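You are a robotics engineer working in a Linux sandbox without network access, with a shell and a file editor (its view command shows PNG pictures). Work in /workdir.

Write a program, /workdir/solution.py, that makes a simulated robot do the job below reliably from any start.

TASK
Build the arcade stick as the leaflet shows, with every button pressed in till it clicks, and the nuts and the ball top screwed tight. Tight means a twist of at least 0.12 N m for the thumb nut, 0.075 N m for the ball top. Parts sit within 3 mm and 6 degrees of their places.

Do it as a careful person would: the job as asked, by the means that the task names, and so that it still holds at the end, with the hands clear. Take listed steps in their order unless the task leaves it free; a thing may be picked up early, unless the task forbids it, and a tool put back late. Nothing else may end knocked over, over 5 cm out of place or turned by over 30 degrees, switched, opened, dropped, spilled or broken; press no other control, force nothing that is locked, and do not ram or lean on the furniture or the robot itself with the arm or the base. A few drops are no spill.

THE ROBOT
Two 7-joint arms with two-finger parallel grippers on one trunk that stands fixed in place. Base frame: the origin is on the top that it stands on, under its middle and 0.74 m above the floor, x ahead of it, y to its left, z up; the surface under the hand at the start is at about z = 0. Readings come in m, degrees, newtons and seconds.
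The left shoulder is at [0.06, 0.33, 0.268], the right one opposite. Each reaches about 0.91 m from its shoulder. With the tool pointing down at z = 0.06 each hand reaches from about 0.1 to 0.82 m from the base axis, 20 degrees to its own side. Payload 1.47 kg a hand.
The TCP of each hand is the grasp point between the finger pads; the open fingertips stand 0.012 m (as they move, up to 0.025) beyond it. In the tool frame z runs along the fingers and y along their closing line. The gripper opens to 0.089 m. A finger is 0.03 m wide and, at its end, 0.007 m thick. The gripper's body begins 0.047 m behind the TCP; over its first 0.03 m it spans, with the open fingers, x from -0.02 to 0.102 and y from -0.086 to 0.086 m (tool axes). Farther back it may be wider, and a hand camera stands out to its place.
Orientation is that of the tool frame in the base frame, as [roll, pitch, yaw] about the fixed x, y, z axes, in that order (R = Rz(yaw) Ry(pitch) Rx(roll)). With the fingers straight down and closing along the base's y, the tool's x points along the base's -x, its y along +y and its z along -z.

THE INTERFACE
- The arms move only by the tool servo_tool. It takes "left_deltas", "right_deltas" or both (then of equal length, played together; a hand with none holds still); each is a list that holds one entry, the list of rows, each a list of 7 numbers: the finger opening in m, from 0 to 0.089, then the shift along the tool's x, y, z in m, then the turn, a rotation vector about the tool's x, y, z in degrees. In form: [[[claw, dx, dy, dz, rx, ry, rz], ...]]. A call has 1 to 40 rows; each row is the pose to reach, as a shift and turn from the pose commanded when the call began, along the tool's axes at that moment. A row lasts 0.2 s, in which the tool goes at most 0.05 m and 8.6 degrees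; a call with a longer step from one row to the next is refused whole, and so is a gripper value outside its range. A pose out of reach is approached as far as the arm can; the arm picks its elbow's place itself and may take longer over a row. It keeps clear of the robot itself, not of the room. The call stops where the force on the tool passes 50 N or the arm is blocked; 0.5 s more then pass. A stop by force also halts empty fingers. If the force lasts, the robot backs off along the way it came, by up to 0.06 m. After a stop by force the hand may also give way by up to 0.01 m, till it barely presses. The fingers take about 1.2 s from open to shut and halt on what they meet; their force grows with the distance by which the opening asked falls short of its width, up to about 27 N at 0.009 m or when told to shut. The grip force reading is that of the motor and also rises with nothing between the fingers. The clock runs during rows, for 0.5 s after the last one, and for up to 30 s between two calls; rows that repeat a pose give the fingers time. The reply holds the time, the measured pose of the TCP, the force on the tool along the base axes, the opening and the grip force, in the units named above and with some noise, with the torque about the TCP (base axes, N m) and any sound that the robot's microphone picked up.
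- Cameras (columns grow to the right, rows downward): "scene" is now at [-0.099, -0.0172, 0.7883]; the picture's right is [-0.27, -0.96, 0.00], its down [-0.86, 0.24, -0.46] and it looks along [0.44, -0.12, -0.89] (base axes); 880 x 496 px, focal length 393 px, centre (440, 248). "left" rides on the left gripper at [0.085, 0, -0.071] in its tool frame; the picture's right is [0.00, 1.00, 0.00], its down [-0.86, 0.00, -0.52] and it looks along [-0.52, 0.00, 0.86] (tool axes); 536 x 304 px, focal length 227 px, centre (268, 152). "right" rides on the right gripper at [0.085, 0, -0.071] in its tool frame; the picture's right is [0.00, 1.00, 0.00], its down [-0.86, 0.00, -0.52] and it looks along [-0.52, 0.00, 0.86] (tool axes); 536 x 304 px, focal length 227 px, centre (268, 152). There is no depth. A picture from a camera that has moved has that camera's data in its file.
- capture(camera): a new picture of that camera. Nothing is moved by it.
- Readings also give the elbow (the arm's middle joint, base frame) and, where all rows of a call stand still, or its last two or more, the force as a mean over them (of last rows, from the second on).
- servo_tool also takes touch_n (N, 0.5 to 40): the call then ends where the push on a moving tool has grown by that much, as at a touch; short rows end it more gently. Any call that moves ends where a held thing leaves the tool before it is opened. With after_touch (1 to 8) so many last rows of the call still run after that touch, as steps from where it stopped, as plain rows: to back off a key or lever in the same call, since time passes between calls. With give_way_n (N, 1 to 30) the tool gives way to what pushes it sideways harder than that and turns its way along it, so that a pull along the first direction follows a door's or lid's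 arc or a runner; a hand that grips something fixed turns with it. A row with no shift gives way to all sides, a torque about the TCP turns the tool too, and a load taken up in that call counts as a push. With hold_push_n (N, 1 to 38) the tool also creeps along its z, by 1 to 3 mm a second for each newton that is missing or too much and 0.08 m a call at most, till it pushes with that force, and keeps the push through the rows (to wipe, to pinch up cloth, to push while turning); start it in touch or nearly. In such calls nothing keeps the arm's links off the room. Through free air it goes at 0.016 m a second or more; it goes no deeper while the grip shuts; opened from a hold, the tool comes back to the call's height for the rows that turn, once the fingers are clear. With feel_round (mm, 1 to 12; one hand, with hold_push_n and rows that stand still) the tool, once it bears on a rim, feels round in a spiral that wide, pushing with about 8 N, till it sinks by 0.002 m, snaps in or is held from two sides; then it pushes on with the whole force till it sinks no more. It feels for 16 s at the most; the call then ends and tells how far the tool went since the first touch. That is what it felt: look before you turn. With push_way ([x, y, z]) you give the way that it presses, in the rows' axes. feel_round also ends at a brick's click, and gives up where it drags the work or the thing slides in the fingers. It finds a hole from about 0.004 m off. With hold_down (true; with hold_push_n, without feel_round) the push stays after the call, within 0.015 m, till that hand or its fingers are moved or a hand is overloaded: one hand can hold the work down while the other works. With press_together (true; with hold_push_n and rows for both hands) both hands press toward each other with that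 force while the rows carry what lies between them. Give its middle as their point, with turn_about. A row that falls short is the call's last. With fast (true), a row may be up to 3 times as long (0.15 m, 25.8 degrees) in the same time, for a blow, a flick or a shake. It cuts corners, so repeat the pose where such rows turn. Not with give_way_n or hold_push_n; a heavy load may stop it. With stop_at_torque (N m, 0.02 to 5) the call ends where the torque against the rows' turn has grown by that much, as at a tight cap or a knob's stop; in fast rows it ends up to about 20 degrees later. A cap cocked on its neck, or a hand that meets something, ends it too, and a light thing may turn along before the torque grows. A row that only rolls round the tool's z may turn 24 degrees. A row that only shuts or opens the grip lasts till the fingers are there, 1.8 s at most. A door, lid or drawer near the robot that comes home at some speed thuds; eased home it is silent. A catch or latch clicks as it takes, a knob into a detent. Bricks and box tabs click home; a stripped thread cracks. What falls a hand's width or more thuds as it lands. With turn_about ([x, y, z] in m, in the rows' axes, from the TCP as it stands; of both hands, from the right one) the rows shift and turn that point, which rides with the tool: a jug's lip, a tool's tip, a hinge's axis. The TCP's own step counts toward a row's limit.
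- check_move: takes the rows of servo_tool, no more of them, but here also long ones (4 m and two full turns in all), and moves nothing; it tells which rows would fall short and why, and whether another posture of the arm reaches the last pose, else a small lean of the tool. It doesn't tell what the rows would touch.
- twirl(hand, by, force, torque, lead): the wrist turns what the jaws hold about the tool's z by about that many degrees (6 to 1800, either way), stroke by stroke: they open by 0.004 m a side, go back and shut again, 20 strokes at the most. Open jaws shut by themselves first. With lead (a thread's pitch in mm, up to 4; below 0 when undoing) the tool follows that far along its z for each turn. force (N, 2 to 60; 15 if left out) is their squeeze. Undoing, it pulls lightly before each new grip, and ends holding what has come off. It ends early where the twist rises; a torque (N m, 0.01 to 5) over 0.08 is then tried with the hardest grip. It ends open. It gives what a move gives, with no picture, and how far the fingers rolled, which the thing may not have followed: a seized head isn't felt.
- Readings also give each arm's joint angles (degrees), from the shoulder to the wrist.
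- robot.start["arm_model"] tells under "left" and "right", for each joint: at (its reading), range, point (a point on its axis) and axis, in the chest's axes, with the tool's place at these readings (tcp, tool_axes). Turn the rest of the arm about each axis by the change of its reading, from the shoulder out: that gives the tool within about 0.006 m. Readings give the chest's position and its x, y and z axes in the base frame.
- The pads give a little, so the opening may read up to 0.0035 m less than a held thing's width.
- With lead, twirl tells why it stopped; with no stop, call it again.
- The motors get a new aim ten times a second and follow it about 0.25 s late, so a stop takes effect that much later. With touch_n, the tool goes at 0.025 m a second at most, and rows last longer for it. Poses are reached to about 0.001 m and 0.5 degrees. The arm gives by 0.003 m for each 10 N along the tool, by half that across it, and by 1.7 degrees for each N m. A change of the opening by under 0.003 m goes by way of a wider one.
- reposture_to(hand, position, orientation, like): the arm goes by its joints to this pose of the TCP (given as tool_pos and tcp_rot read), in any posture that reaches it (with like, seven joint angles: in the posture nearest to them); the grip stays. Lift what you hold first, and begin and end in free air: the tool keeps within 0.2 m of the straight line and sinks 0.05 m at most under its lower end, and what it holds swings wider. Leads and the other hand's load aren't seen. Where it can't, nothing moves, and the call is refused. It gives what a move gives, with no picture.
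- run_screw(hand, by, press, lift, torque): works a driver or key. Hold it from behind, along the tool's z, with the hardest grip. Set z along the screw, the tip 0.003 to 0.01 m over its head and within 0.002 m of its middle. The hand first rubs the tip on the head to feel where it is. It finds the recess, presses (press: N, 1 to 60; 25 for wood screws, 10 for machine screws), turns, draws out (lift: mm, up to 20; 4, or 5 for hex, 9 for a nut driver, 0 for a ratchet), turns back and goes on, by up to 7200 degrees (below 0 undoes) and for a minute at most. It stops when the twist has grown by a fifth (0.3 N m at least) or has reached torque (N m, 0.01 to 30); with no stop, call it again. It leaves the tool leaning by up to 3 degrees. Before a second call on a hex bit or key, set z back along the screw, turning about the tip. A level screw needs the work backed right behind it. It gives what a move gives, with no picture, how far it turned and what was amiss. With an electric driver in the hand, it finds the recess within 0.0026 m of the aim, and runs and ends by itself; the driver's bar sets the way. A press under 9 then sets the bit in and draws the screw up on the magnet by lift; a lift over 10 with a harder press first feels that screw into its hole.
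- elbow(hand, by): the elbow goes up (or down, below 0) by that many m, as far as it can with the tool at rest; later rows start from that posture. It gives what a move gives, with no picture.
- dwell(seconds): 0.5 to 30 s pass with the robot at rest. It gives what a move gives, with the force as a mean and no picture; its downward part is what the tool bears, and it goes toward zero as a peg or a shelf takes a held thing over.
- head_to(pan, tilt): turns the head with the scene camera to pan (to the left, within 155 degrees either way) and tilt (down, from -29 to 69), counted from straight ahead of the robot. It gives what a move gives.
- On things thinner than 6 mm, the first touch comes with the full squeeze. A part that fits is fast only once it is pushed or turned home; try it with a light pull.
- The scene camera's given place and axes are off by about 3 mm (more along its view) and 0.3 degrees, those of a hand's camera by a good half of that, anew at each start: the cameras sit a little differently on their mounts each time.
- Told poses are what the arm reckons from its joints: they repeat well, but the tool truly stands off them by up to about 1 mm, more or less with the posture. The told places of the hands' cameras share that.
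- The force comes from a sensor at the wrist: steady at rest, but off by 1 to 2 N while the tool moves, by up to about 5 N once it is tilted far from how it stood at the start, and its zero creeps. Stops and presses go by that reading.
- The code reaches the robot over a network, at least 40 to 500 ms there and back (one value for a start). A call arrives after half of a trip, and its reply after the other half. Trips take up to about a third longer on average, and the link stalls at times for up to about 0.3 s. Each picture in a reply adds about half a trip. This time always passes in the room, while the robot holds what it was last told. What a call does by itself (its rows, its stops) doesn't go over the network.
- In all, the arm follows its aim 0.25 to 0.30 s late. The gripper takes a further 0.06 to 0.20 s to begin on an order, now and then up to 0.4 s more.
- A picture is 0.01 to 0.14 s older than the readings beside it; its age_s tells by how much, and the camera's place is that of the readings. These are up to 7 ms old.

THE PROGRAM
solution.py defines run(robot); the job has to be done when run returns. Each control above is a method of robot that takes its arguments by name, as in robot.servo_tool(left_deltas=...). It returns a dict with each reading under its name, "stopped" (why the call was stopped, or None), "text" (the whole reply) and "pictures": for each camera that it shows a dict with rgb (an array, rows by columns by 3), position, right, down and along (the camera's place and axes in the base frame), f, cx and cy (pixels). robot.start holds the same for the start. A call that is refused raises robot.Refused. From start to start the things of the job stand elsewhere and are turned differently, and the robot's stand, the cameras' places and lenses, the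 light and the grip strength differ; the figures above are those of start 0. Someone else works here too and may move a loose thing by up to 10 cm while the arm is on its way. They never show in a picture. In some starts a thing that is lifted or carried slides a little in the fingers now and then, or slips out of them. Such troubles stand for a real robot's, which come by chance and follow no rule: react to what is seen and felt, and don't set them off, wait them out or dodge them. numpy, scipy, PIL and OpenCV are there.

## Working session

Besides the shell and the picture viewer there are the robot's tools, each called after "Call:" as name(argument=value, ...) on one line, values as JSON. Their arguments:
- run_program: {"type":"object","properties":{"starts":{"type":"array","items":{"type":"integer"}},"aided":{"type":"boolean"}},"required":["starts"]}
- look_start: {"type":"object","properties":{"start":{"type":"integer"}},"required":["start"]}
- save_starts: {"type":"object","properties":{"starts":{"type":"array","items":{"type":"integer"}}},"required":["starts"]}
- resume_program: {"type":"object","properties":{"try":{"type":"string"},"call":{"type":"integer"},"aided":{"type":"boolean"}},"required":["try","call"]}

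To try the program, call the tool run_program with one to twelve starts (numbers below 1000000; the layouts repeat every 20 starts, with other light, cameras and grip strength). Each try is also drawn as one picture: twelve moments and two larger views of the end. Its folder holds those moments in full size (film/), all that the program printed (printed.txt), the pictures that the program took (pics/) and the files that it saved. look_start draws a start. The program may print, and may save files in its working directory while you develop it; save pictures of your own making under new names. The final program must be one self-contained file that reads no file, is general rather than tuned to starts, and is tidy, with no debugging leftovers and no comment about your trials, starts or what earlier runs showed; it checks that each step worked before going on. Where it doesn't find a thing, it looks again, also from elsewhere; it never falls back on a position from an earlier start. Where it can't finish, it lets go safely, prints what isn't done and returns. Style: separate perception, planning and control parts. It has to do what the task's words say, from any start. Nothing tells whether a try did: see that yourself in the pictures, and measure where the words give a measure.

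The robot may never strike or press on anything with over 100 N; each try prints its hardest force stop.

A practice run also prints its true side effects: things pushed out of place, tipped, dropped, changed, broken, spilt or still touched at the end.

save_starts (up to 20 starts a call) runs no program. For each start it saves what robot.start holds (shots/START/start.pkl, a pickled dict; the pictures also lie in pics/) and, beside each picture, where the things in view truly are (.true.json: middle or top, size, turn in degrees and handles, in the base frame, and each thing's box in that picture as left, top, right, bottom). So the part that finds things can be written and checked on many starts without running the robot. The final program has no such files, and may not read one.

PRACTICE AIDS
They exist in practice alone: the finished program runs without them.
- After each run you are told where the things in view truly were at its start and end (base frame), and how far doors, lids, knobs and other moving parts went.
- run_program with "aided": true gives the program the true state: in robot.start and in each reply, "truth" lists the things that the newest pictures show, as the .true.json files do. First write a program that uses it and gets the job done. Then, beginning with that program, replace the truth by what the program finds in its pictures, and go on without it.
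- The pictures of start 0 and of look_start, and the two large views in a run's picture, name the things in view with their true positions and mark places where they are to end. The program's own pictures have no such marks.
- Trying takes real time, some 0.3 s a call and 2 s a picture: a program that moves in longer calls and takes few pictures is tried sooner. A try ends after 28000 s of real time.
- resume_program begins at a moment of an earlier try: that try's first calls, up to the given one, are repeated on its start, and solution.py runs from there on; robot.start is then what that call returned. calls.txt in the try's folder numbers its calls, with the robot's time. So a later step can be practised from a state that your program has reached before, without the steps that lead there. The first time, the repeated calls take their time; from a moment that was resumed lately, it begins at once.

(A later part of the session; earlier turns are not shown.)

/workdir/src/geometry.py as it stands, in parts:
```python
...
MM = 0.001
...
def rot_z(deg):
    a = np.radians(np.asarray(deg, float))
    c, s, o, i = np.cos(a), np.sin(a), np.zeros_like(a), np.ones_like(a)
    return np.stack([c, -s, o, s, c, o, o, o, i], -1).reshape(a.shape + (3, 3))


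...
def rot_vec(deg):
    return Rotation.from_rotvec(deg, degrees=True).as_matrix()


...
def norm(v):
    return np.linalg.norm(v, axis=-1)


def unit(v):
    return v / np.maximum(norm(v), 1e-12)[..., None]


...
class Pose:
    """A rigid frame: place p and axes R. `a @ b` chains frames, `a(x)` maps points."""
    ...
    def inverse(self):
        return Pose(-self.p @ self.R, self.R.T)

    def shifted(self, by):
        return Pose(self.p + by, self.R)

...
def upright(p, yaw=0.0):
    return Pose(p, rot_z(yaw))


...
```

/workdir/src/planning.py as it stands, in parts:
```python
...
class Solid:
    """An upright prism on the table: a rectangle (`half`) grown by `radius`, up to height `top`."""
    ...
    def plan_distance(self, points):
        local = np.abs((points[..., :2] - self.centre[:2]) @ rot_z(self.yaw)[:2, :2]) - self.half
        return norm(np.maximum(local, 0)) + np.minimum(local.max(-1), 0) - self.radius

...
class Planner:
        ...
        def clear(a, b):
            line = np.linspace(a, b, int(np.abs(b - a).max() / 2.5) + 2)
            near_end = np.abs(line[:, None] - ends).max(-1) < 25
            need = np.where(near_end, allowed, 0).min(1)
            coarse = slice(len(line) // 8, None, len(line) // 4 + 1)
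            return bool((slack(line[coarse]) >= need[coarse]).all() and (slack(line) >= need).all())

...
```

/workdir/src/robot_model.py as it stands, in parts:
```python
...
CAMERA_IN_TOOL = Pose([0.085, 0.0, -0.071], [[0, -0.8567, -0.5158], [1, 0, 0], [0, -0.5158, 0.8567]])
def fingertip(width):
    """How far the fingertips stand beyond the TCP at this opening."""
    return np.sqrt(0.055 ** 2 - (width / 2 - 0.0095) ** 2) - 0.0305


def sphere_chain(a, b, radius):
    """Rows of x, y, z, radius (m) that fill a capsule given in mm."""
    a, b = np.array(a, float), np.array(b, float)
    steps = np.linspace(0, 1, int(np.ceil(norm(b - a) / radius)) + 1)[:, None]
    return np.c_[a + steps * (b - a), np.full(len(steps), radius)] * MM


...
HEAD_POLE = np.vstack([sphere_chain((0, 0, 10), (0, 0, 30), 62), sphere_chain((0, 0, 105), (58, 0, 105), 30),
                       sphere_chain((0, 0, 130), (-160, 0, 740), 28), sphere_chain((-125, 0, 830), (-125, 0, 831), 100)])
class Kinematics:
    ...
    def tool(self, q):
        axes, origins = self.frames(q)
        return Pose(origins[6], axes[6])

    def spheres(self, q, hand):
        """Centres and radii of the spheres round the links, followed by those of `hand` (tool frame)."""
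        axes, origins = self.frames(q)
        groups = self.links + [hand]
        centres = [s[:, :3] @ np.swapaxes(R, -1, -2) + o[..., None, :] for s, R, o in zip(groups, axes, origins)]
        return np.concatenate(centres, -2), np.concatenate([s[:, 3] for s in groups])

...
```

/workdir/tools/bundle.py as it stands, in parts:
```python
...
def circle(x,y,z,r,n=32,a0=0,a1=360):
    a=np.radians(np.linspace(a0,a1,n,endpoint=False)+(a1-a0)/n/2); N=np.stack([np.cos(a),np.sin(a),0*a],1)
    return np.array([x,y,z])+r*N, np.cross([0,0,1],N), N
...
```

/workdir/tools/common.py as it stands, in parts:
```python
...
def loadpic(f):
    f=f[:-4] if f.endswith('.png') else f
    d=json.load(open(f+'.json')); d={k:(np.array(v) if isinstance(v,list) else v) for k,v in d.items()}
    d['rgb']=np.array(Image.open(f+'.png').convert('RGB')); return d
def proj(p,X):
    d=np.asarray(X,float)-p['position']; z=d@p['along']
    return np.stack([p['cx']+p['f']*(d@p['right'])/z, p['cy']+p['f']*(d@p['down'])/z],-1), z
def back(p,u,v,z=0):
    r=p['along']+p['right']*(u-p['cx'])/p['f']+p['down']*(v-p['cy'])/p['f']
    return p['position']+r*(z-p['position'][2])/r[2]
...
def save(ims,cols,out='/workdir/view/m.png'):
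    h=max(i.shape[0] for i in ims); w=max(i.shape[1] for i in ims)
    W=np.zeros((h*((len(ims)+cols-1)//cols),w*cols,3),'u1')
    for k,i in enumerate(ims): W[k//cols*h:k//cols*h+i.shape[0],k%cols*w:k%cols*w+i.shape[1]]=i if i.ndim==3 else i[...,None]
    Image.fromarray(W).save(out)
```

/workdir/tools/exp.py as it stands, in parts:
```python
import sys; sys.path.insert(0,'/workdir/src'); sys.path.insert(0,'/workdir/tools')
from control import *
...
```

View /workdir/view/m.png

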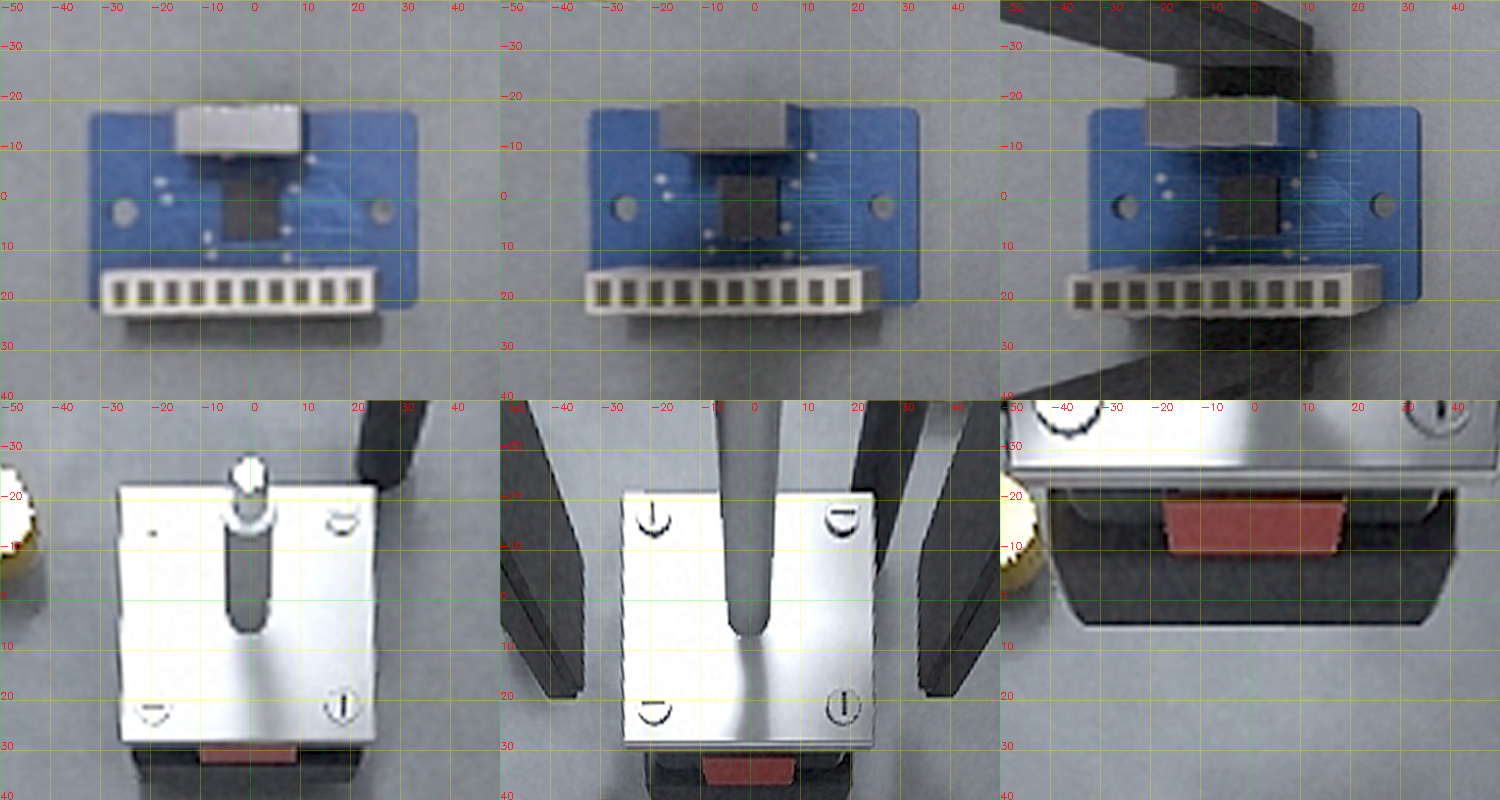

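```bash
cd /workdir && cat > src/parts.py <<'EOF'
from robot_model import *
# ============================================================================
# The kit. A part's frame has its origin in the middle of its underside;
# for the case, the panel and the board, x runs to the leaflet's right and y to its back.
# ============================================================================

def drum(radius, low, high=None, at=(0, 0)):
    """Corners of an upright cylinder, or of a flat disc, given in mm."""
    a = np.linspace(0, 2 * np.pi, 48, endpoint=False)
    rim = np.c_[np.cos(a), np.sin(a)] * radius + at
    return np.vstack([np.c_[rim, np.full(len(a), z)] for z in {low, low if high is None else high}]) * MM


def block(xs, ys, zs):
    """Corners of a box, or of a flat rectangle, given in mm."""
    return np.array(list(itertools.product(xs, ys, zs)), float) * MM


def dome(radius, centre_z):
    heights = radius * np.sin(np.radians(np.arange(-84, 90, 7)))
    return np.vstack([drum(np.sqrt(radius ** 2 - h ** 2), centre_z + h) for h in heights if centre_z + h >= 0])


def button_shape(body, flange, cap):
    return [drum(body, 1, 20.4), drum(flange, 20.4, 23.5), drum(cap, 23.5, 28.5)]


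@dataclass(eq=False)
class Kind:
    """A kind of part. `shape` lists its convex pieces from the bottom up; `colours` are those that it shows."""
    name: str
    count: int
    shape: list
    colours: tuple
    height: float
    radius: float = 0.0
    half: tuple = (0.0, 0.0)
    symmetry: float = 0.0

    @property
    def reach(self):
        return self.radius + float(norm(np.array(self.half)))


STUDS = np.array([(-98, 63), (98, 63), (98, -63), (-98, -63)])
LEVER_AT = np.array([-58, -6])
BOARD_AT = np.array([40, 30])
TEAL_HOLES = np.array([(2, 2), (40, 10), (78, 6)])
ORANGE_HOLES = np.array([(2, -36), (40, -28), (78, -32)])
WHITE_HOLES = np.array([(-8, 50), (25, 50), (58, 50)])

CASE = Kind('case', 1, [block((-110, 110), (-75, 75), (0, 48)), block((-110, 110), (-75, 75), (48,)),
                        block((-102, 102), (-67, 67), (48,))], ('navy',), 0.048, half=(0.11, 0.075), symmetry=180)
PANEL = Kind('panel', 1, [block((-110, 110), (-75, 75), (3,)), block((-86, 86), (-68, -64), (3,))]
             + [drum(r, 3, at=LEVER_AT) for r in (33, 29.5, 11.2)]
             + [drum(15.45, 3, at=at) for at in np.vstack([TEAL_HOLES, ORANGE_HOLES])]
             + [drum(12.4, 3, at=at) for at in WHITE_HOLES], ('teal',), 0.003, half=(0.11, 0.075), symmetry=360)
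LEVER = Kind('lever unit', 1, [block((-26, 26), (-26, 26), (0, 15)), block((-26, 26), (-26, 26), (31, 33)),
                               drum(4.5, 33, 73), drum(3, 73, 83)], ('dark', 'white', 'red'), 0.034, half=(0.026, 0.026), symmetry=90)
BOARD = Kind('encoder board', 1, [block((-33, 33), (-20, 20), (0, 1.6)), block((-6, 6), (-6, 6), (1.6, 3)),
                                  drum(2.3, 1.6, at=(-26, 0)), drum(2.3, 1.6, at=(26, 0)),
                                  block((-11, 11), (11, 20), (1.6, 10)), block((-26, 26), (-20, -12), (1.6, 11))],
             ('blue',), 0.011, half=(0.033, 0.02), symmetry=360)
NUT = Kind('thumb nut', 4, [drum(9.9, 5, 16), drum(2.7, 16)], ('brass',), 0.016, 0.01)
TEAL = Kind('teal button', 3, button_shape(14.7, 16.5, 12.5), ('teal',), 0.029, 0.0165)
ORANGE = Kind('orange button', 3, button_shape(14.7, 16.5, 12.5), ('orange',), 0.029, 0.0165)
WHITE = Kind('white button', 3, button_shape(11.7, 13.5, 9.8), ('white',), 0.029, 0.0135)
SLEEVE = Kind('shaft sleeve', 1, [drum(7, 0, 38)], ('dark',), 0.038, 0.007)
WASHER = Kind('dust washer', 1, [drum(19, 0, 3), drum(7.5, 3)], ('dark',), 0.003, 0.019)
BALL = Kind('ball top', 1, [dome(17.5, 14.5)], ('orange',), 0.032, 0.0175)
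LOOSE_KINDS = [LEVER, BOARD, NUT, TEAL, ORANGE, WHITE, SLEEVE, WASHER, BALL]
STAND_HEIGHT = {PANEL: 0.012, WASHER: 0.010}


EOF
cat > src/vision.py <<'EOF'
from parts import *
from scipy.optimize import least_squares
# ============================================================================
# Perception: pictures and shape matching
# ============================================================================

def finger_pieces(width):
    """Convex pieces (tool frame) that cover the fingers and their links."""
    half, tip = width / 2 / MM, fingertip(width) / MM
    pieces = [block((-16.5, 16.5), (half, half + 7.5), (tip + 0.5, tip - 12)),
              block((-16.5, 16.5), (half, half + 13), (tip - 10, tip - 40)),
              np.vstack([block((-15, 15), (half, half + 27), (tip - 33, tip - 46)), block((-17, 17), (8, 62 + half / 2), (-62,))])]
    return pieces + [piece * (1, -1, 1) for piece in pieces]


class Picture:
    """A picture with its camera's geometry, a mask of what the robot hides, and colour and edge maps."""

    HUES = {'orange': (10, 29, 0.55), 'brass': (35, 56, 0.42), 'teal': (170, 198, 0.42), 'blue': (210, 232, 0.45),
            'navy': (205, 245, 0.22), 'red': (-15, 9, 0.4)}
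    EDGE_NOISE = 0.022

    def __init__(self, shot, robot_spheres, fingers=()):
        self.eye = np.array(shot['position'], float)
        self.f = float(shot['f'])
        lens = np.array([[self.f, 0, shot['cx'] - 0.5], [0, self.f, shot['cy'] - 0.5], [0, 0, 1]])
        self.matrix = lens @ np.array([shot['right'], shot['down'], shot['along']], float)
        rgb = np.asarray(shot['rgb'], np.float32)
        self.size = np.array(rgb.shape[1::-1])
        self.clear = self._clear_of(robot_spheres, fingers)

        grey = self.clear & (np.ptp(rgb, axis=2) < 0.25 * rgb.max(2)) & (rgb.max(2) > 35) & (rgb.max(2) < 240)
        neutral = np.median(rgb[grey], 0) if grey.sum() > 500 else np.full(3, 110, np.float32)
        self.rgb = cv2.GaussianBlur(rgb * (110 / neutral), (0, 0), 0.7)
        self.log = np.log(self.rgb + 14)
        gx, gy = (cv2.Sobel(self.log, cv2.CV_32F, *order) / 8 for order in ((1, 0), (0, 1)))
        xx, xy, yy = (gx * gx).mean(2), (gx * gy).mean(2), (gy * gy).mean(2)
        self.edges = np.dstack([xx - yy, 2 * xy]) / (xx + yy + self.EDGE_NOISE ** 2)[..., None]
        self.edges[~self.clear] = 0
        self.colours = self._colour_masks()

    def _clear_of(self, spheres, fingers):
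        rays = unit(self.rays(np.dstack(np.meshgrid(*(np.arange(2, n, 4) for n in self.size)))))
        centres = spheres[:, :3] - self.eye
        ahead = rays.astype(np.float32) @ centres.T.astype(np.float32)
        hit = (ahead > np.sqrt(np.maximum(norm(centres) ** 2 - spheres[:, 3] ** 2, 0))).any(-1)
        hidden = cv2.resize(hit.astype(np.uint8), tuple(self.size), interpolation=cv2.INTER_NEAREST)
        for piece in fingers:
            cv2.fillConvexPoly(hidden, cv2.convexHull(self.project(piece).round().astype(np.int32)), 1)
        hidden[[0, -1]] = hidden[:, [0, -1]] = 1
        return cv2.dilate(hidden, np.ones((3, 3), np.uint8)) == 0

    def _colour_masks(self):
        hue, saturation, value = cv2.split(cv2.cvtColor(self.rgb, cv2.COLOR_RGB2HSV))
        masks = {name: ((hue - low) % 360 < high - low) & (saturation > least) & (value > 22)
                 for name, (low, high, least) in self.HUES.items()}
        plain = np.where(self.clear & (saturation < 0.25), value, 110)[::4, ::4]
        around = cv2.medianBlur(np.clip(plain, 0, 255).astype(np.uint8), 25).astype(np.float32)
        relative = value / np.maximum(cv2.resize(around, tuple(self.size)), 40)
        masks['white'] = (relative > 1.27) & (saturation < 0.2)
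        masks['dark'] = (relative < 0.6) & (saturation < 0.3)
        return {name: mask & self.clear for name, mask in masks.items()}

    def project(self, points):
        h = (points - self.eye) @ self.matrix.T
        return h[..., :2] / np.maximum(h[..., 2:], 0.01)

    def rays(self, pixels):
        pixels = np.asarray(pixels, float)
        return np.concatenate([pixels, np.ones_like(pixels[..., :1])], -1) @ np.linalg.inv(self.matrix).T

    def on_level(self, pixels, z):
        """Where the rays through `pixels` meet the level z."""
        rays = self.rays(pixels)
        return self.eye + rays * (z - self.eye[2]) / np.minimum(rays[..., 2:], -1e-3)

    def pixel_size(self, point):
        return float(max((point - self.eye) @ self.matrix[2], 0.01) / self.f)

    def at(self, image, pixels):
        """Values of `image` at the nearest pixels; beyond the border, those of the border."""
        u, v = np.moveaxis(np.clip(pixels + 0.5, 0, self.size - 1).astype(int), -1, 0)
        return image[v, u]

    def sees(self, points):
        return self.at(self.clear, self.project(points))


@dataclass
class Outline:
    """Points on a shape's visible edges (part frame), with their normals in the picture."""
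    points: np.ndarray
    normals: np.ndarray


def outline(picture, shape, pose, count=130):
    """The edges of `shape` at `pose`; each piece hides those below it."""
    if pose.inverse()(picture.eye)[2] < 0:
        shape = shape[::-1]
    hulls = []
    for piece in shape:
        pixels = picture.project(pose(piece))
        order = cv2.convexHull(pixels.astype(np.float32), returnPoints=False)[:, 0]
        run = np.roll(pixels[order], -1, 0) - pixels[order]
        hulls.append((piece[order], pixels[order], unit(run[:, ::-1] * (1, -1)), np.r_[0, np.cumsum(norm(run))]))
    spacing = max(sum(lengths[-1] for *_, lengths in hulls) / count, 1.2)
    points, normals = [], []
    for k, (corners, _, outward, lengths) in enumerate(hulls):
        along = np.arange(min(spacing, lengths[-1]) / 2, lengths[-1], spacing)
        side = np.searchsorted(lengths, along, 'right') - 1
        share = ((along - lengths[side]) / np.diff(lengths)[side])[:, None]
        samples = corners[side] * (1 - share) + corners[(side + 1) % len(corners)] * share
        pixels = picture.project(pose(samples))
        free = np.ones(len(samples), bool)
        for _, cover, cover_outward, _ in hulls[k + 1:]:
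            free &= (pixels @ cover_outward.T - np.sum(cover * cover_outward, 1)).max(1) > 0.7
        points.append(samples[free])
        normals.append(outward[side][free])
    return Outline(np.vstack(points), np.vstack(normals))


def support(picture, edges, pose, shifts):
    """How well the picture's edges agree with the outline at each shift of the pose, from -1 to 1."""
    pixels = picture.project(pose(edges.points) + shifts[:, None])
    nx, ny = edges.normals.T
    agreement = np.einsum('snk,nk->s', picture.at(picture.edges, pixels), np.c_[nx * nx - ny * ny, 2 * nx * ny])
    return agreement, picture.at(picture.clear, pixels).sum(1)


def search(pictures, shape, pose, span, step, turns=(0,), count=90):
    """The pose within `span` of `pose`, and turned by one of `turns`, that the pictures support best."""
    ticks = np.arange(-int(span / step), int(span / step) + 1) * step
    shifts = np.array([(x, y, 0) for x in ticks for y in ticks if np.hypot(x, y) <= span + step / 2])
    best = (-np.inf, pose)
    for turn in turns:
        turned = Pose(pose.p, rot_z(turn) @ pose.R)
        outlines = [outline(picture, shape, turned, count) for picture in pictures]
        agreement, seen = np.sum([support(p, edges, turned, shifts) for p, edges in zip(pictures, outlines)], 0)
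        score = agreement / np.maximum(seen, 0.6 * max(len(edges.points) for edges in outlines))
        if score.max() > best[0]:
            best = (score.max(), turned.shifted(shifts[score.argmax()]))
    return best[1]


def nearest_edges(picture, pixels, normals, reach):
    """For each outline pixel, the signed distance to the strongest edge across it, and whether there is one."""
    steps = np.arange(-reach - 0.75, reach + 0.76, 0.25)
    grid = (pixels[:, None] + steps[:, None] * normals[:, None]).astype(np.float32)
    profile = cv2.remap(picture.rgb, grid[..., 0], grid[..., 1], cv2.INTER_CUBIC, borderMode=cv2.BORDER_REPLICATE)
    slope = norm((profile[:, 4:] - profile[:, :-4]) / (profile.mean(1, keepdims=True) + 30)) / np.sqrt(3)
    peak = np.clip(slope.argmax(1), 1, slope.shape[1] - 2)
    before, top, after = (slope[np.arange(len(peak)), peak + k] for k in (-1, 0, 1))
    offset = steps[2:-2][peak] + 0.25 * np.clip((before - after) / (2 * (before - 2 * top + after) - 1e-9), -1, 1)
    direction = picture.at(picture.edges, pixels + offset[:, None] * normals)
    nx, ny = normals.T
    aligned = direction[:, 0] * (nx * nx - ny * ny) + direction[:, 1] * 2 * nx * ny > 0.3
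    return offset, aligned & (top >= np.maximum(before, after))


@dataclass
class Fit:
    """A fitted pose; `quality` is the share of the visible outline that lies on edges, `seen` the share that is visible."""
    pose: Pose
    quality: float
    seen: float


SLIDE = (0, 1)
SLIDE_AND_TURN = (0, 1, 5)
FREE = (0, 1, 2, 3, 4, 5)


def refine(pictures, shape, pose, freedoms, reaches=(2.5, 1.5, 1.5), count=200):
    """Moves `pose` along its `freedoms` (x, y, z and the turns about them) till the outline lies on the edges."""
    def moved(values):
        change = np.zeros(6)
        change[list(freedoms)] = values
        return Pose(pose.p + change[:3] * MM, rot_vec(change[3:]) @ pose.R)

    for reach in (*reaches, None):
        views = []
        for picture in pictures:
            edges = outline(picture, shape, pose, count)
            pixels = picture.project(pose(edges.points))
            views.append((picture, edges, pixels, picture.at(picture.clear, pixels),
                          *nearest_edges(picture, pixels, edges.normals, reach or 1.5)))
        visible, offset, found = (np.concatenate([view[k] for view in views]) for k in (3, 4, 5))
        found &= visible
        if reach is None or found.sum() < 8:
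            break
        slopes = np.column_stack([
            np.concatenate([np.sum((picture.project(moved(0.1 * axis)(edges.points)) - pixels) * edges.normals, 1) / 0.1
                            for picture, edges, pixels, *_ in views]) for axis in np.eye(len(freedoms))])[found]
        values = np.zeros(len(freedoms))
        for scale in (reach, reach / 2, reach / 4, reach / 4):
            weighted = slopes.T / (1 + ((slopes @ values - offset[found]) / scale) ** 2)
            values = np.linalg.solve(weighted @ slopes + 0.05 * np.eye(len(freedoms)), weighted @ offset[found])
        pose = moved(values)
    closeness = np.where(found, np.exp(-0.5 * (offset / 0.8) ** 2), 0)
    return Fit(pose, float(closeness.sum() / max(visible.sum(), 8)), float(visible.mean()))


def colour_share(picture, kind, pose, colours=None):
    """The share of the part's visible silhouette that shows its colours."""
    pixels = picture.project(pose(np.vstack(kind.shape)))
    low = np.clip(pixels.min(0).astype(int), 0, picture.size - 1)
    high = np.clip(pixels.max(0).astype(int) + 2, low + 1, picture.size)
    inside = np.zeros((high - low)[::-1], np.uint8)
    cv2.fillConvexPoly(inside, cv2.convexHull((np.clip(pixels - low, -5000, 5000)).round().astype(np.int32)), 1)
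    window = np.s_[low[1]:high[1], low[0]:high[0]]
    inside = (inside > 0) & picture.clear[window]
    coloured = np.any([picture.colours[name][window] for name in colours or kind.colours], 0)
    return float((coloured & inside).sum() / max(inside.sum(), 1))


EOF
cat > tools/vis.py <<'EOF'
import sys; sys.path.insert(0,'/workdir/tools'); sys.path.insert(0,'/workdir/src')
from common import loadpic, save
from vision import *
import glob,json,time
np.set_printoptions(precision=4,suppress=True,linewidth=170)
def load(f,width=None,spheres=None):
    s=loadpic(f); fingers=()
    if width is not None:
        cam=Pose(s['position'],np.column_stack([s['right'],s['down'],s['along']])); tool=cam@CAMERA_IN_TOOL.inverse()
        fingers=[tool(p) for p in finger_pieces(width)]
    base=np.vstack([HEAD_POLE[:12]]+[sphere_chain((60,y,20),(60,y,260),52) for y in (330,-330)]+[np.array([[0.06,y,0.0,0.066]]) for y in (.33,-.33)])
    p=Picture(s,base if spheres is None else spheres,fingers); p.name=f
    if width is not None: p.tool=tool
    return p
def draw(p,items,k=2,crop=None,mask=True):
    im=np.clip(p.rgb*1.15,0,255); 
    if mask: im[~p.clear]=im[~p.clear]*0.6+[50,0,50]
    im=cv2.resize(im.astype('u1'),None,fx=k,fy=k,interpolation=cv2.INTER_CUBIC); al=[]
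    for kind,pose,label in items:
        e=outline(p,kind.shape,pose,200); uv=p.project(pose(e.points)); al.append(uv)
        off,ok=nearest_edges(p,uv,e.normals,1.5)
        for a,o in zip(uv,ok): cv2.circle(im,tuple(np.round(((np.clip(a,-2000,2000)+.5)*k-.5)*16).astype(int)),12,(0,255,0) if o else (255,0,0),-1,cv2.LINE_AA,4)
        if label: cv2.putText(im,label,tuple(((np.clip(uv.min(0),0,2000))*k).astype(int)),0,0.4,(255,255,0))
    if crop:
        uv=np.vstack(al); c=((uv.min(0)+uv.max(0))/2*k); im=cv2.getRectSubPix(im,(crop,crop),tuple(map(float,c)))
    return im
EOF
python3 - <<'EOF'
import sys; sys.path.insert(0,'/workdir/tools')
from vis import *
ims=[]
for f,w in (('runs/018_start22/pics/016_right',0.004),('runs/013_start0/pics/098_right',0.0183),('runs/015_start0/pics/229_right',0.0325),('runs/011_start0/pics/074_right',0.0595),('runs/018_start22/pics/027_right',0.004),('start0/pics/000_right',0.0887)):
    t=time.time(); p=load('/workdir/'+f,w); print(time.time()-t); ims.append(draw(p,[],1))
save(ims,3)
EOF
```

```text
0.08304023742675781
0.07414793968200684
0.0622105598449707
0.06465411186218262
0.0631110668182373
0.061577558517456055
```

View /workdir/view/m.png

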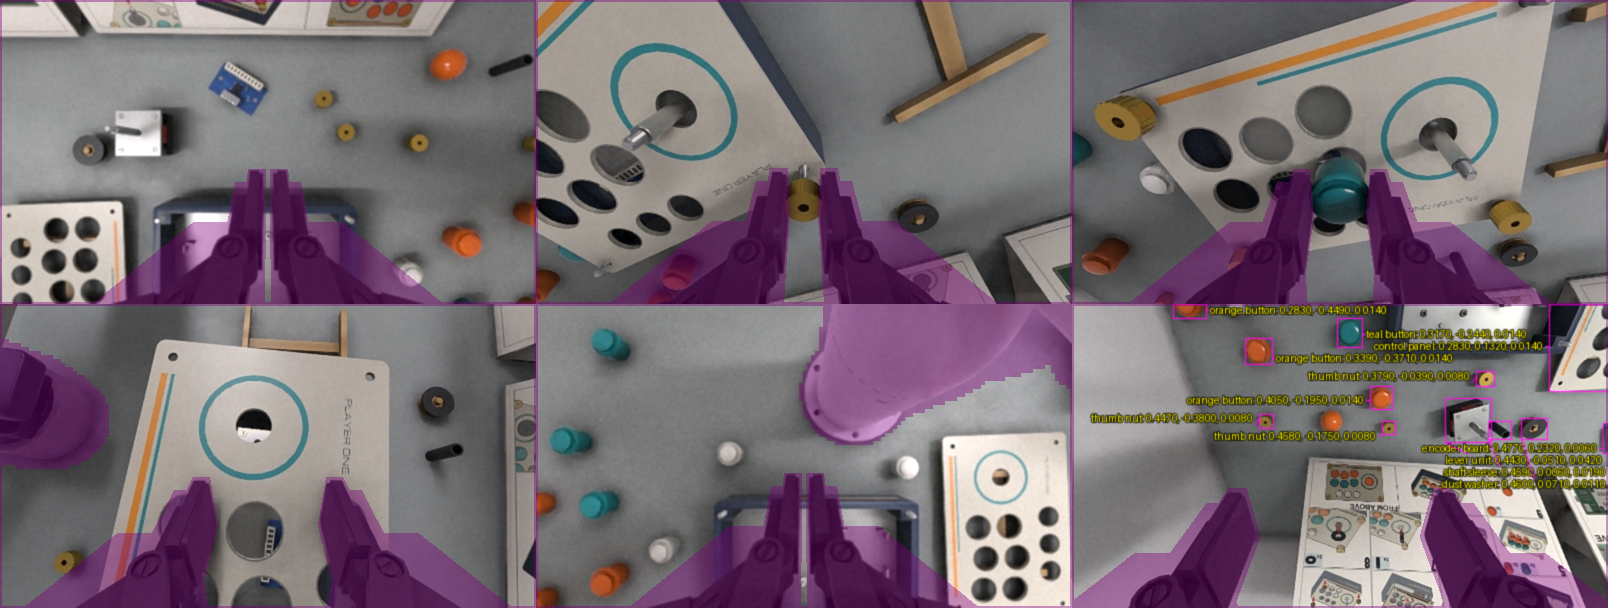

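```bash
cd /workdir && python3 - <<'EOF'
s=open('src/vision.py').read()
s=s.replace("np.vstack([block((-15, 15), (half, half + 27), (tip - 33, tip - 46)), block((-17, 17), (8, 62 + half / 2), (-62,))])]",
"block((-15, 15), (half, half + 19), (tip - 33, tip - 46)),\n              np.vstack([block((-12, 12), (half, half + 22), (tip - 43,)), block((-14, 14), (8, 52 + 0.6 * half), (-62,))])]")
open('src/vision.py','w').write(s)
EOF
cat > /tmp/dims.py <<'EOF'
import sys; sys.path.insert(0,'/workdir/tools')
from vis import *
from scipy.optimize import minimize
import copy
def cal(p,g):
    q=copy.copy(p); R=p.tool.R; q.eye=p.eye+R@np.array([g['cx'],g['cy'],g['cz']])*MM
    q.matrix=p.matrix@(R@rot_vec([g['rx'],g['ry'],g['rz']])@R.T).T; return q
def fitdims(pics,shape,pose,g,free,show=None):
    g=dict(g)
    for reach in (3,2,1.5):
        def cost(x):
            h=dict(g); h.update(zip(free,x)); c=0; S=shape(h); P=pose(h)
            for p in pics:
                q=cal(p,h); e=outline(q,S,P,120); uv=q.project(P(e.points)); off,ok=nearest_edges(q,uv,e.normals,reach); v=q.at(q.clear,uv)
                c-=np.sum((np.exp(-.5*(off/(reach/3))**2)*ok)[v])/max(v.sum(),20)
            return c
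        r=minimize(cost,[g[k] for k in free],method='Powell',options=dict(xtol=0.02,ftol=1e-3,maxiter=3,direc=np.eye(len(free))*0.3),bounds=[(g[k]-reach,g[k]+reach) for k in free])
        g.update(zip(free,r.x))
    print(round(r.fun/len(pics),2),{k:round(float(g[k]),2) for k in free})
    return g,[draw(cal(p,g),[(Kind('',1,shape(g),(),0),pose(g),'')],show or 3,250) for p in pics]
G=dict(cx=0,cy=0,cz=0,rx=0,ry=0,rz=0)
P=lambda r,n,w: load(f'/workdir/runs/{r}_start0/pics/{n:03d}_right',w)
if __name__=='__main__':
    pics=[P('013',98,.0183),P('013',112,.036),P('015',229,.0325),P('015',273,.006),P('016',291,.02),P('016',307,.046),P('011',82,.068)]
    g,ims=fitdims(pics,lambda h:PANEL.shape,lambda h:upright([h['x']*MM,h['y']*MM,0.048],h['yaw']),dict(G,x=264.7,y=-80.5,yaw=-90),['x','y','yaw','cx','cy','cz','rx','ry','rz'],1)
    json.dump(g,open('/tmp/cal0.json','w'))
EOF
python3 /tmp/dims.py
```

```text
-0.68 {'x': 264.41, 'y': -81.16, 'yaw': -89.96, 'cx': -1.06, 'cy': 0.21, 'cz': -0.35, 'rx': -0.02, 'ry': 0.02, 'rz': 0.33}
```

```bash
cd /workdir && cat > tools/dims.py <<'EOF'
import sys; sys.path.insert(0,'/workdir/tools')
from vis import *
from scipy.spatial import cKDTree
import copy
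def cal(p,g):
    q=copy.copy(p); R=p.tool.R; q.eye=p.eye+R@np.array([g['cx'],g['cy'],g['cz']])*MM
    q.matrix=p.matrix@(R@rot_vec([g['rx'],g['ry'],g['rz']])@R.T).T; return q
def fitdims(pics,shape,pose,g,free,show=None,reaches=(4,3,2,1.5)):
    g=dict(g)
    def pix(p,h,n):
        q=cal(p,h); P=pose(h,p); e=outline(q,shape(h),P,n); return q,q.project(P(e.points)),e.normals
    for reach in reaches:
        M=[]
        for p in pics:
            q,uv,n=pix(p,g,200); off,ok=nearest_edges(q,uv,n,reach); ok&=q.at(q.clear,uv); M.append((uv+off[:,None]*n)[ok])
        x0=np.array([g[k] for k in free],float)
        def res(x):
            h=dict(g); h.update(zip(free,x0+x-10)); r=[]
            for p,m in zip(pics,M):
                q,uv,n=pix(p,h,600); i=cKDTree(uv).query(m)[1]; r.append(np.sum((uv[i]-m)*n[i],1))
            return np.concatenate(r+[0.1*(x-10)])
        r=least_squares(res,np.full(len(free),10.),loss='cauchy',f_scale=reach/4,diff_step=0.01,max_nfev=8)
        g.update(zip(free,x0+r.x-10))
    print(round(np.median(np.abs(r.fun)),2),{k:round(float(g[k]),2) for k in free})
    return g,[draw(cal(p,g),[(Kind('',1,shape(g),(),0),pose(g,p),'')],show or 3,250) for p in pics]
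G=dict(cx=0,cy=0,cz=0,rx=0,ry=0,rz=0)
P=lambda r,n,w,c='right': load(f'/workdir/runs/{r}_start0/pics/{n:03d}_{c}',w)
EOF
cat > /tmp/d1.py <<'EOF'
import sys; sys.path.insert(0,'/workdir/tools')
from dims import *
pics=[P('013',98,.0183),P('013',112,.036),P('015',229,.0325),P('015',273,.006),P('016',291,.02),P('016',307,.046),P('011',82,.068)]
g,_=fitdims(pics,lambda h:PANEL.shape,lambda h,p:upright([h['x']*MM,h['y']*MM,0.048],h['yaw']),dict(G,x=264.7,y=-80.5,yaw=-90),['x','y','yaw','cx','cy','cz','rx','ry','rz'],1)
C={k:g[k] for k in G}; json.dump(C,open('/tmp/cal0.json','w'))
up=lambda h,p:upright([h['x']*MM,h['y']*MM,h.get('z',0)*MM],h.get('yaw',0))
ims=[]
g,i=fitdims([P('006',13,.089),P('006',17,.07),P('006',21,.052)][:2]+[load('/workdir/shots/0/pics/000_right',.089)],lambda h:[block((-h['b'],h['b']),(-h['b'],h['b']),(0,h['bz'])),block((-h['a'],h['a']),(-h['a'],h['a']),(h['t']-2,h['t'])),drum(h['r'],h['t'],73),drum(3,73,83)],up,dict(C,x=443,y=-51,yaw=17,a=26,b=26,bz=15,t=33,r=4.5),['x','y','yaw','a','t','r','b'],2); ims+=i
g,i=fitdims([P('015',221,.036),P('015',275,.006),P('015',226,.033)],lambda h:[drum(h['b'],1,20.4),drum(h['f'],20.4,23.5),drum(h['c'],23.5,h['t'])],up,dict(C,x=259,y=-235,b=11.7,f=13.5,c=9.8,t=28.5),['x','y','b','f','c','t'],5); ims+=i
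g,i=fitdims([P('015',221,.036),P('015',275,.006),P('013',114,.036)],lambda h:[drum(h['b'],1,20.4),drum(h['f'],20.4,23.5),drum(h['c'],23.5,h['t'])],up,dict(C,x=405,y=-195,b=14.7,f=16.5,c=12.5,t=28.5),['x','y','b','f','c','t'],5); ims+=i
g,i=fitdims([P('013',114,.036),P('016',309,.046),P('015',275,.006)],lambda h:[dome(h['r'],h['c'])],up,dict(C,x=445,y=-271,r=17.5,c=14.5),['x','y','r','c'],4); ims+=i
g,i=fitdims([P('016',295,.05),P('013',98,.018),P('011',76,.06)],lambda h:[drum(h['r'],0,h['t']),drum(h['h'],h['t'])],up,dict(C,x=460,y=71,z=10,r=19,t=3,h=7.5),['x','y','r','t','h'],4); ims+=i
g,i=fitdims([P('013',90,.036),P('011',76,.06),P('011',82,.068)],lambda h:[drum(h['r'],h['l'],h['t']),drum(h['h'],h['t'])],up,dict(C,x=379,y=-39,r=9.9,t=16,l=5,h=2.7),['x','y','r','t','l','h'],5); ims+=i
save(ims,6)
EOF
python3 /tmp/d1.py
```

```text
0.27 {'x': 264.39, 'y': -81.22, 'yaw': -89.96, 'cx': -0.72, 'cy': -0.17, 'cz': -0.2, 'rx': -0.11, 'ry': -0.12, 'rz': 0.29}
0.25 {'x': 443.31, 'y': -51.92, 'yaw': 16.59, 'a': 25.16, 't': 33.23, 'r': 4.4, 'b': 25.49}
0.22 {'x': 259.33, 'y': -236.29, 'b': 11.33, 'f': 13.43, 'c': 8.83, 't': 28.37}
0.37 {'x': 405.58, 'y': -195.84, 'b': 13.76, 'f': 16.01, 'c': 10.74, 't': 28.56}
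0.31 {'x': 445.3, 'y': -272.03, 'r': 16.93, 'c': 15.48}
0.43 {'x': 460.8, 'y': 69.45, 'r': 19.28, 't': 1.58, 'h': 5.87}
0.3 {'x': 378.43, 'y': -40.32, 'r': 10.15, 't': 15.58, 'l': 14.7, 'h': 2.61}
```

View /workdir/view/m.png

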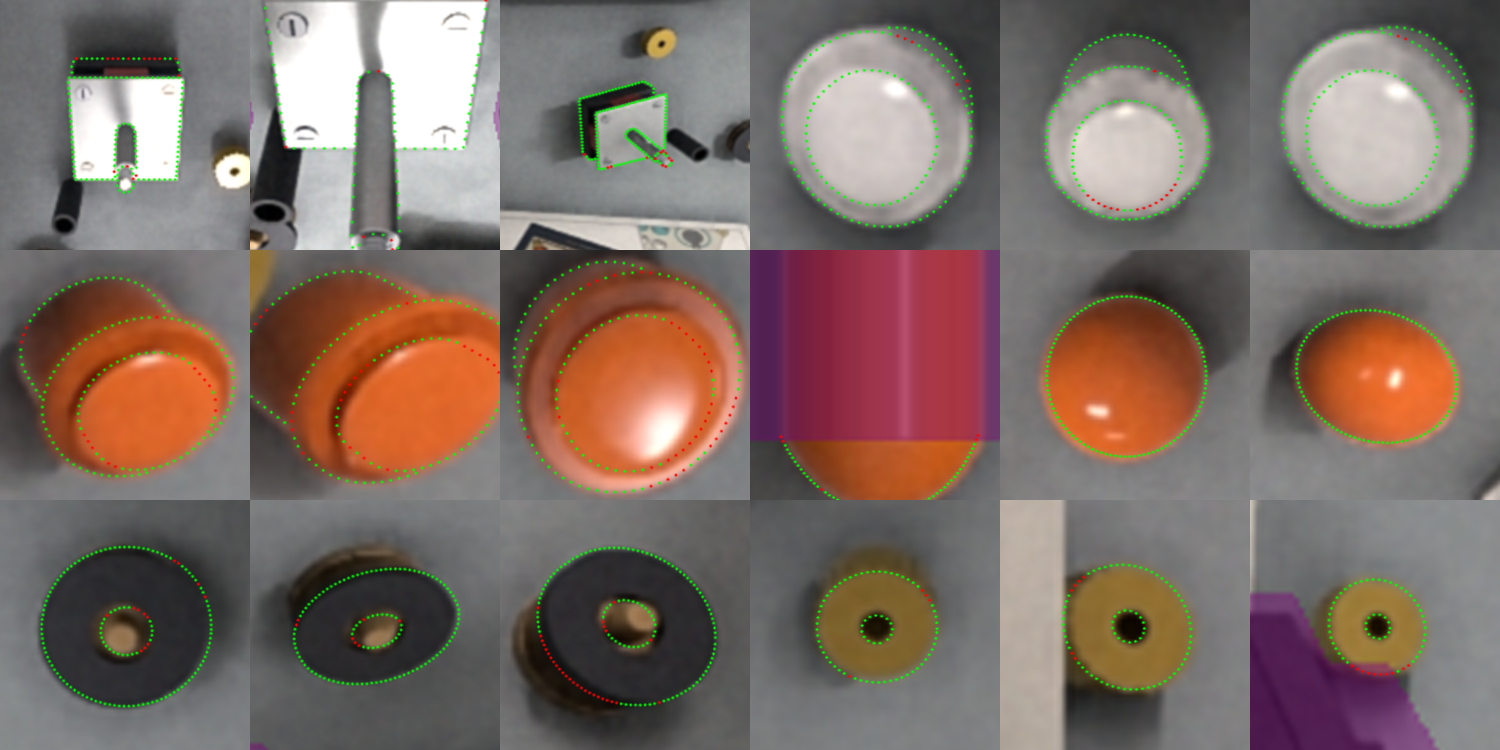

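```bash
cd /workdir && python3 - <<'EOF'
s=open('src/parts.py').read()
s=s.replace("block((-26, 26), (-26, 26), (0, 15)), block((-26, 26), (-26, 26), (31, 33)),","block((-25.7, 25.7), (-25.7, 25.7), (0, 15)), block((-25, 25), (-25, 25), (31, 33)),")
s=s.replace("button_shape(14.7, 16.5, 12.5)","button_shape(14.3, 16.3, 11.3)").replace("button_shape(11.7, 13.5, 9.8)","button_shape(11.5, 13.4, 9)")
s=s.replace("[drum(9.9, 5, 16), drum(2.7, 16)]","[drum(9.9, 5, 16), drum(2.6, 16)]").replace("[drum(19, 0, 3), drum(7.5, 3)]","[drum(19, 0, 2.5), drum(7.3, 2.5)]").replace("dome(17.5, 14.5)","dome(17.3, 14.8)")
open('src/parts.py','w').write(s)
s=open('src/planning.py').read()
a=s.index("@dataclass\nclass Room:"); b=s.index("@dataclass\nclass Site:")
s=s[:a]+s[b:]
a=s.index("@dataclass\nclass Solid:"); b=s.index("@dataclass\nclass Site:")
solid=s[a:b]; s=s[:a]+s[b:]
s=s.replace("from robot_model import *","from finders import *")
open('src/planning.py','w').write(s)
open('src/parts.py','a').write(solid+'''@dataclass
class Room:
    """The fixed surroundings: the wall on the right, and the leaflets (y from, y to, x of the foot) that lean at the back."""
    wall_y: float
    leaflets: list

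    LEAFLET_NORMAL = np.array([-0.81, 0.0, 0.587])
    LEAFLET_HEIGHT = 0.27
    LEAFLET_DEPTH = 0.19

    def distance(self, points):
        x, y, z = np.moveaxis(points, -1, 0)
        gap = np.minimum(y - self.wall_y, min(foot for *_, foot in self.leaflets) + self.LEAFLET_DEPTH - x)
        for low, high, foot in self.leaflets:
            front = np.maximum((points - (foot, 0, 0)) @ self.LEAFLET_NORMAL, z - self.LEAFLET_HEIGHT)
            beside = np.maximum(low - y, y - high)
            gap = np.minimum(gap, np.hypot(np.maximum(front, 0), np.maximum(beside, 0)) + np.minimum(np.maximum(front, beside), 0))
        return gap


''')
EOF
cat > src/finders.py <<'EOF'
from vision import *
# ============================================================================
# Perception: finding the room and the parts
# ============================================================================

CELL = 0.0025
TABLE_X = np.arange(-0.07, 0.74, CELL)
TABLE_Y = np.arange(-1.05, 0.50, CELL)


def table_grid(z):
    return np.dstack([*np.meshgrid(TABLE_X, TABLE_Y, indexing='ij'), np.full((len(TABLE_X), len(TABLE_Y)), z)])


def from_above(pictures, z, value):
    """The mean of `value(picture, pixels, points)` over the pictures that see each cell of the level z, and their count."""
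    points = table_grid(z)
    total, count = np.zeros((2, *points.shape[:2]), np.float32)
    for picture in pictures:
        pixels = picture.project(points)
        seen = picture.at(picture.clear, pixels)
        total[seen] += value(picture, pixels[seen], points[seen])
        count += seen
    return total / np.maximum(count, 1), count


def colour_from_above(pictures, z, colours):
    return from_above(pictures, z, lambda picture, pixels, _: np.any([picture.at(picture.colours[c], pixels) for c in colours], 0))[0]


def lines_from_above(pictures, direction):
    """How much each cell of the table looks like an edge that runs along `direction`."""
    def agreement(picture, pixels, points):
        tx, ty = unit(picture.project(points + MM * np.array(direction)) - pixels).T
        return np.sum(picture.at(picture.edges, pixels) * np.c_[ty * ty - tx * tx, -2 * tx * ty], 1)
    return from_above(pictures, 0.0, agreement)


def find_wall(pictures, left_of_it):
    """The y of the line where the table meets the wall on the right, or None."""
    agreement, count = lines_from_above(pictures, (1, 0, 0))
    length = (count > 0).sum(0) * CELL
    score = agreement.sum(0) * CELL / np.maximum(length, 0.3) * (TABLE_Y < left_of_it)
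    if score.max() < 0.4:
        return None
    nearest = TABLE_Y[score > max(0.4, 0.75 * score.max())].max()
    around = (TABLE_Y > nearest - 0.015) & (TABLE_Y < nearest + CELL) & (score > 0.3)
    return float(np.average(TABLE_Y[around], weights=score[around]))


def find_leaflets(pictures, beyond):
    """The long edges across the back of the table at x > `beyond`, as (y from, y to, x)."""
    agreement, _ = lines_from_above(pictures, (0, 1, 0))
    edge = cv2.blur(cv2.dilate(agreement, np.ones((3, 1))), (9, 1)) > 0.45
    edge = cv2.morphologyEx((edge & (TABLE_X > beyond)[:, None]).astype(np.uint8), cv2.MORPH_CLOSE, np.ones((1, 5)))
    edge = cv2.morphologyEx(edge, cv2.MORPH_OPEN, np.ones((1, int(0.17 / CELL) | 1)))
    leaflets = []
    for left, top, width, *_ in sorted(cv2.connectedComponentsWithStats(edge)[2][1:].tolist(), key=lambda box: box[1]):
        low, high, foot = TABLE_Y[left] - 0.008, TABLE_Y[left + width - 1] + 0.008, TABLE_X[top] + CELL
        if not any(a < (low + high) / 2 < b for a, b, _ in leaflets):
            leaflets.append((low, high, foot))
    return leaflets


def stencil(size, inside):
    """A filter that averages over the cells within `size` of its middle where `inside(points)` holds."""
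    ticks = np.arange(-int(size / CELL), int(size / CELL) + 1) * CELL
    weights = inside(np.dstack(np.meshgrid(ticks, ticks, indexing='ij'))).astype(np.float32)
    return weights / weights.sum()


def peaks(score, least, apart, most):
    """Table positions of the strongest local maxima."""
    score, found, cells = score.copy(), [], int(apart / CELL)
    while len(found) < most and score.max() > least:
        i, j = np.unravel_index(score.argmax(), score.shape)
        found.append(np.array([TABLE_X[i], TABLE_Y[j], 0.0]))
        cv2.circle(score, (int(j), int(i)), cells, 0, -1)
    return found


def find_case(pictures):
    """The open case, by its navy rim."""
    navy = colour_from_above(pictures, CASE.height, CASE.colours)
    guesses = []
    for yaw in range(-150, -29, 10):
        def band(low, high):
            edge = Solid(np.zeros(2), 0, 0, CASE.half, yaw)
            return stencil(0.17, lambda xy: (edge.plan_distance(xy) > low) & (edge.plan_distance(xy) < high))
        score = cv2.filter2D(navy, -1, band(-0.01, 0) - 0.5 * band(-1, -0.035) - 0.7 * band(0.015, 0.03))
        guesses += [(score.max(), upright(p, yaw)) for p in peaks(score, 0.25, 0.1, 1)]
    if not guesses:
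        return None
    pose = search(pictures, CASE.shape, max(guesses, key=lambda guess: guess[0])[1], 0.012, 0.0015, np.arange(-7, 7.1, 1))
    fit = refine(pictures, CASE.shape, pose, SLIDE_AND_TURN)
    return fit if fit.quality > 0.35 else None


def find_panel(pictures, z):
    """The panel with its underside at height z, by its printed ring and its holes."""
    teal = colour_from_above(pictures, z + PANEL.height, PANEL.colours)
    ring = stencil(0.04, lambda xy: np.abs(norm(xy) - 0.031) < 0.003) - 0.5 * stencil(0.04, lambda xy: norm(xy) < 0.024)
    to_ring = Pose(np.r_[LEVER_AT * MM, 0])
    about_ring = [piece - to_ring.p for piece in PANEL.shape]
    fits = []
    for centre in peaks(cv2.filter2D(teal, -1, ring), 0.08, 0.05, 3):
        near = sorted(pictures, key=lambda picture: norm(picture.eye - centre) - picture.sees(centre))[:2]
        pose = search(near, about_ring, upright(centre + z * UP), 0.004, 0.002, np.arange(0, 360, 3.0))
        pose = search(near, about_ring, pose, 0.003, 0.001, np.arange(-3, 3.1, 1))
        fits.append(refine(pictures, PANEL.shape, pose @ to_ring.inverse(), SLIDE_AND_TURN))
        if fits[-1].quality > 0.5:
            break
    return max((fit for fit in fits if fit.quality > 0.35), key=lambda fit: fit.quality, default=None)


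LEAST_COLOUR = {LEVER: 0.05, BOARD: 0.3, NUT: 0.35, WHITE: 0.35, WASHER: 0.45}


def match_part(picture, kind, pose, span):
    """The best fit of an upright part of this kind near `pose`, at any turn."""
    step = 1.3 * picture.pixel_size(pose.p)
    if kind.symmetry:
        pose = search([picture], kind.shape, pose, span, 1.7 * step, np.arange(0, kind.symmetry, 7.5), count=60)
        pose = search([picture], kind.shape, pose, 3 * step, step, (-5, -2.5, 0, 2.5, 5))
        return refine([picture], kind.shape, pose, SLIDE_AND_TURN)
    return refine([picture], kind.shape, search([picture], kind.shape, pose, span, step), SLIDE)


def find_parts(picture, kinds, free):
    """Fits (kind, fit) of the upright parts that the picture shows where `free(points)` holds."""
    found = []
    for kind in kinds:
        foot = STAND_HEIGHT.get(kind, 0.0)
        level = foot + 0.7 * kind.height
        size = kind.radius or kind.half[1]
        disc = stencil(3 * size, lambda xy: norm(xy) < size)
        surround = stencil(3 * size, lambda xy: (norm(xy) > 2 * size) & (norm(xy) < 3 * size))
        colour = colour_from_above([picture], level, kind.colours)
        colour[colour > 0] *= free(table_grid(level)[colour > 0])
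        least = LEAST_COLOUR.get(kind, 0.55)
        score = cv2.filter2D(colour, -1, disc - (0.3 if kind is LEVER else 1.0) * surround)
        for centre in peaks(score, 0.6 * least, 1.6 * size, kind.count + 4):
            fit = match_part(picture, kind, upright(centre + foot * UP), (1.5 if kind is LEVER else 0.6) * size + 0.003)
            fit.share = colour_share(picture, kind, fit.pose)
            found.append((kind, fit))
    return found


EOF
cat > /tmp/s1.py <<'EOF'
import sys; sys.path.insert(0,'/workdir/tools')
from vis import *; from finders import *; from alltruth import *; from layouts import WALL
for st in (20,21,22,29):
    pics=[load(f,0.004) for f in sorted(glob.glob(f'/workdir/runs/018_start{st}/pics/*_right.png'))[1:]]
    t=time.time()
    print(st,WALL[st%20],find_wall(pics[:1],-0.42),find_wall(pics,-0.42),np.round(find_leaflets(pics[:1],0.45),3).tolist(),np.round(find_leaflets(pics,0.45),3).tolist(),round(time.time()-t,2))
    for P in (pics[:1],pics):
        t=time.time(); c=find_case(P); print('  case',c and (c.pose.p,round(c.pose.yaw,1),round(c.quality,2)),round(time.time()-t,2),end='')
        t=time.time(); c=find_panel(P,0.012); print('  panel',c and (c.pose.p,round(c.pose.yaw,1),round(c.quality,2)),round(time.time()-t,2))
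EOF
python3 /tmp/s1.py
```

```text
20 -0.49 -0.4966388424161502 -0.49652776690850303 [[-0.328, 0.123, 0.52]] [[-0.323, 0.113, 0.528], [0.137, 0.465, 0.538]] 0.23
  case (array([ 0.271, -0.079,  0.   ]), -90.3, 0.63) 0.21  panel None 0.82
  case (array([ 0.2667, -0.081 ,  0.    ]), -90.2, 0.41) 0.42  panel None 1.65
21 -0.59 -0.5974017097065207 -0.5964253715644591 [[-0.471, -0.025, 0.508], [0.034, 0.253, 0.53]] [[-0.471, -0.03, 0.513], [0.037, 0.468, 0.535]] 0.27
  case (array([ 0.2649, -0.1798,  0.    ]), -90.2, 0.78) 0.21  panel None 0.8
  case (array([ 0.2654, -0.172 ,  0.    ]), -89.7, 0.47) 0.46  panel None 1.84
22 -0.79 -0.791624949566618 -0.794032488972146 [[-0.643, 0.258, 0.533]] [[0.277, 0.468, 0.48], [-0.168, 0.278, 0.538], [-0.608, -0.165, 0.54]] 0.27
  case (array([ 0.2674, -0.3775,  0.    ]), -90.1, 0.75) 0.21  panel None 0.77
  case (array([ 0.2667, -0.3793,  0.    ]), -90.1, 0.54) 0.45  panel None 1.81
29 -0.79 -0.7941138027956299 -0.7965298728097994 [[-0.166, 0.253, 0.53], [-0.633, -0.17, 0.533]] [[0.277, 0.463, 0.485], [-0.633, -0.192, 0.538], [-0.163, 0.278, 0.538]] 0.28
  case (array([ 0.2639, -0.38  ,  0.    ]), -90.0, 0.85) 0.2  panel None 0.79
  case (array([ 0.2644, -0.3803,  0.    ]), -89.9, 0.63) 0.43  panel None 1.79
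```

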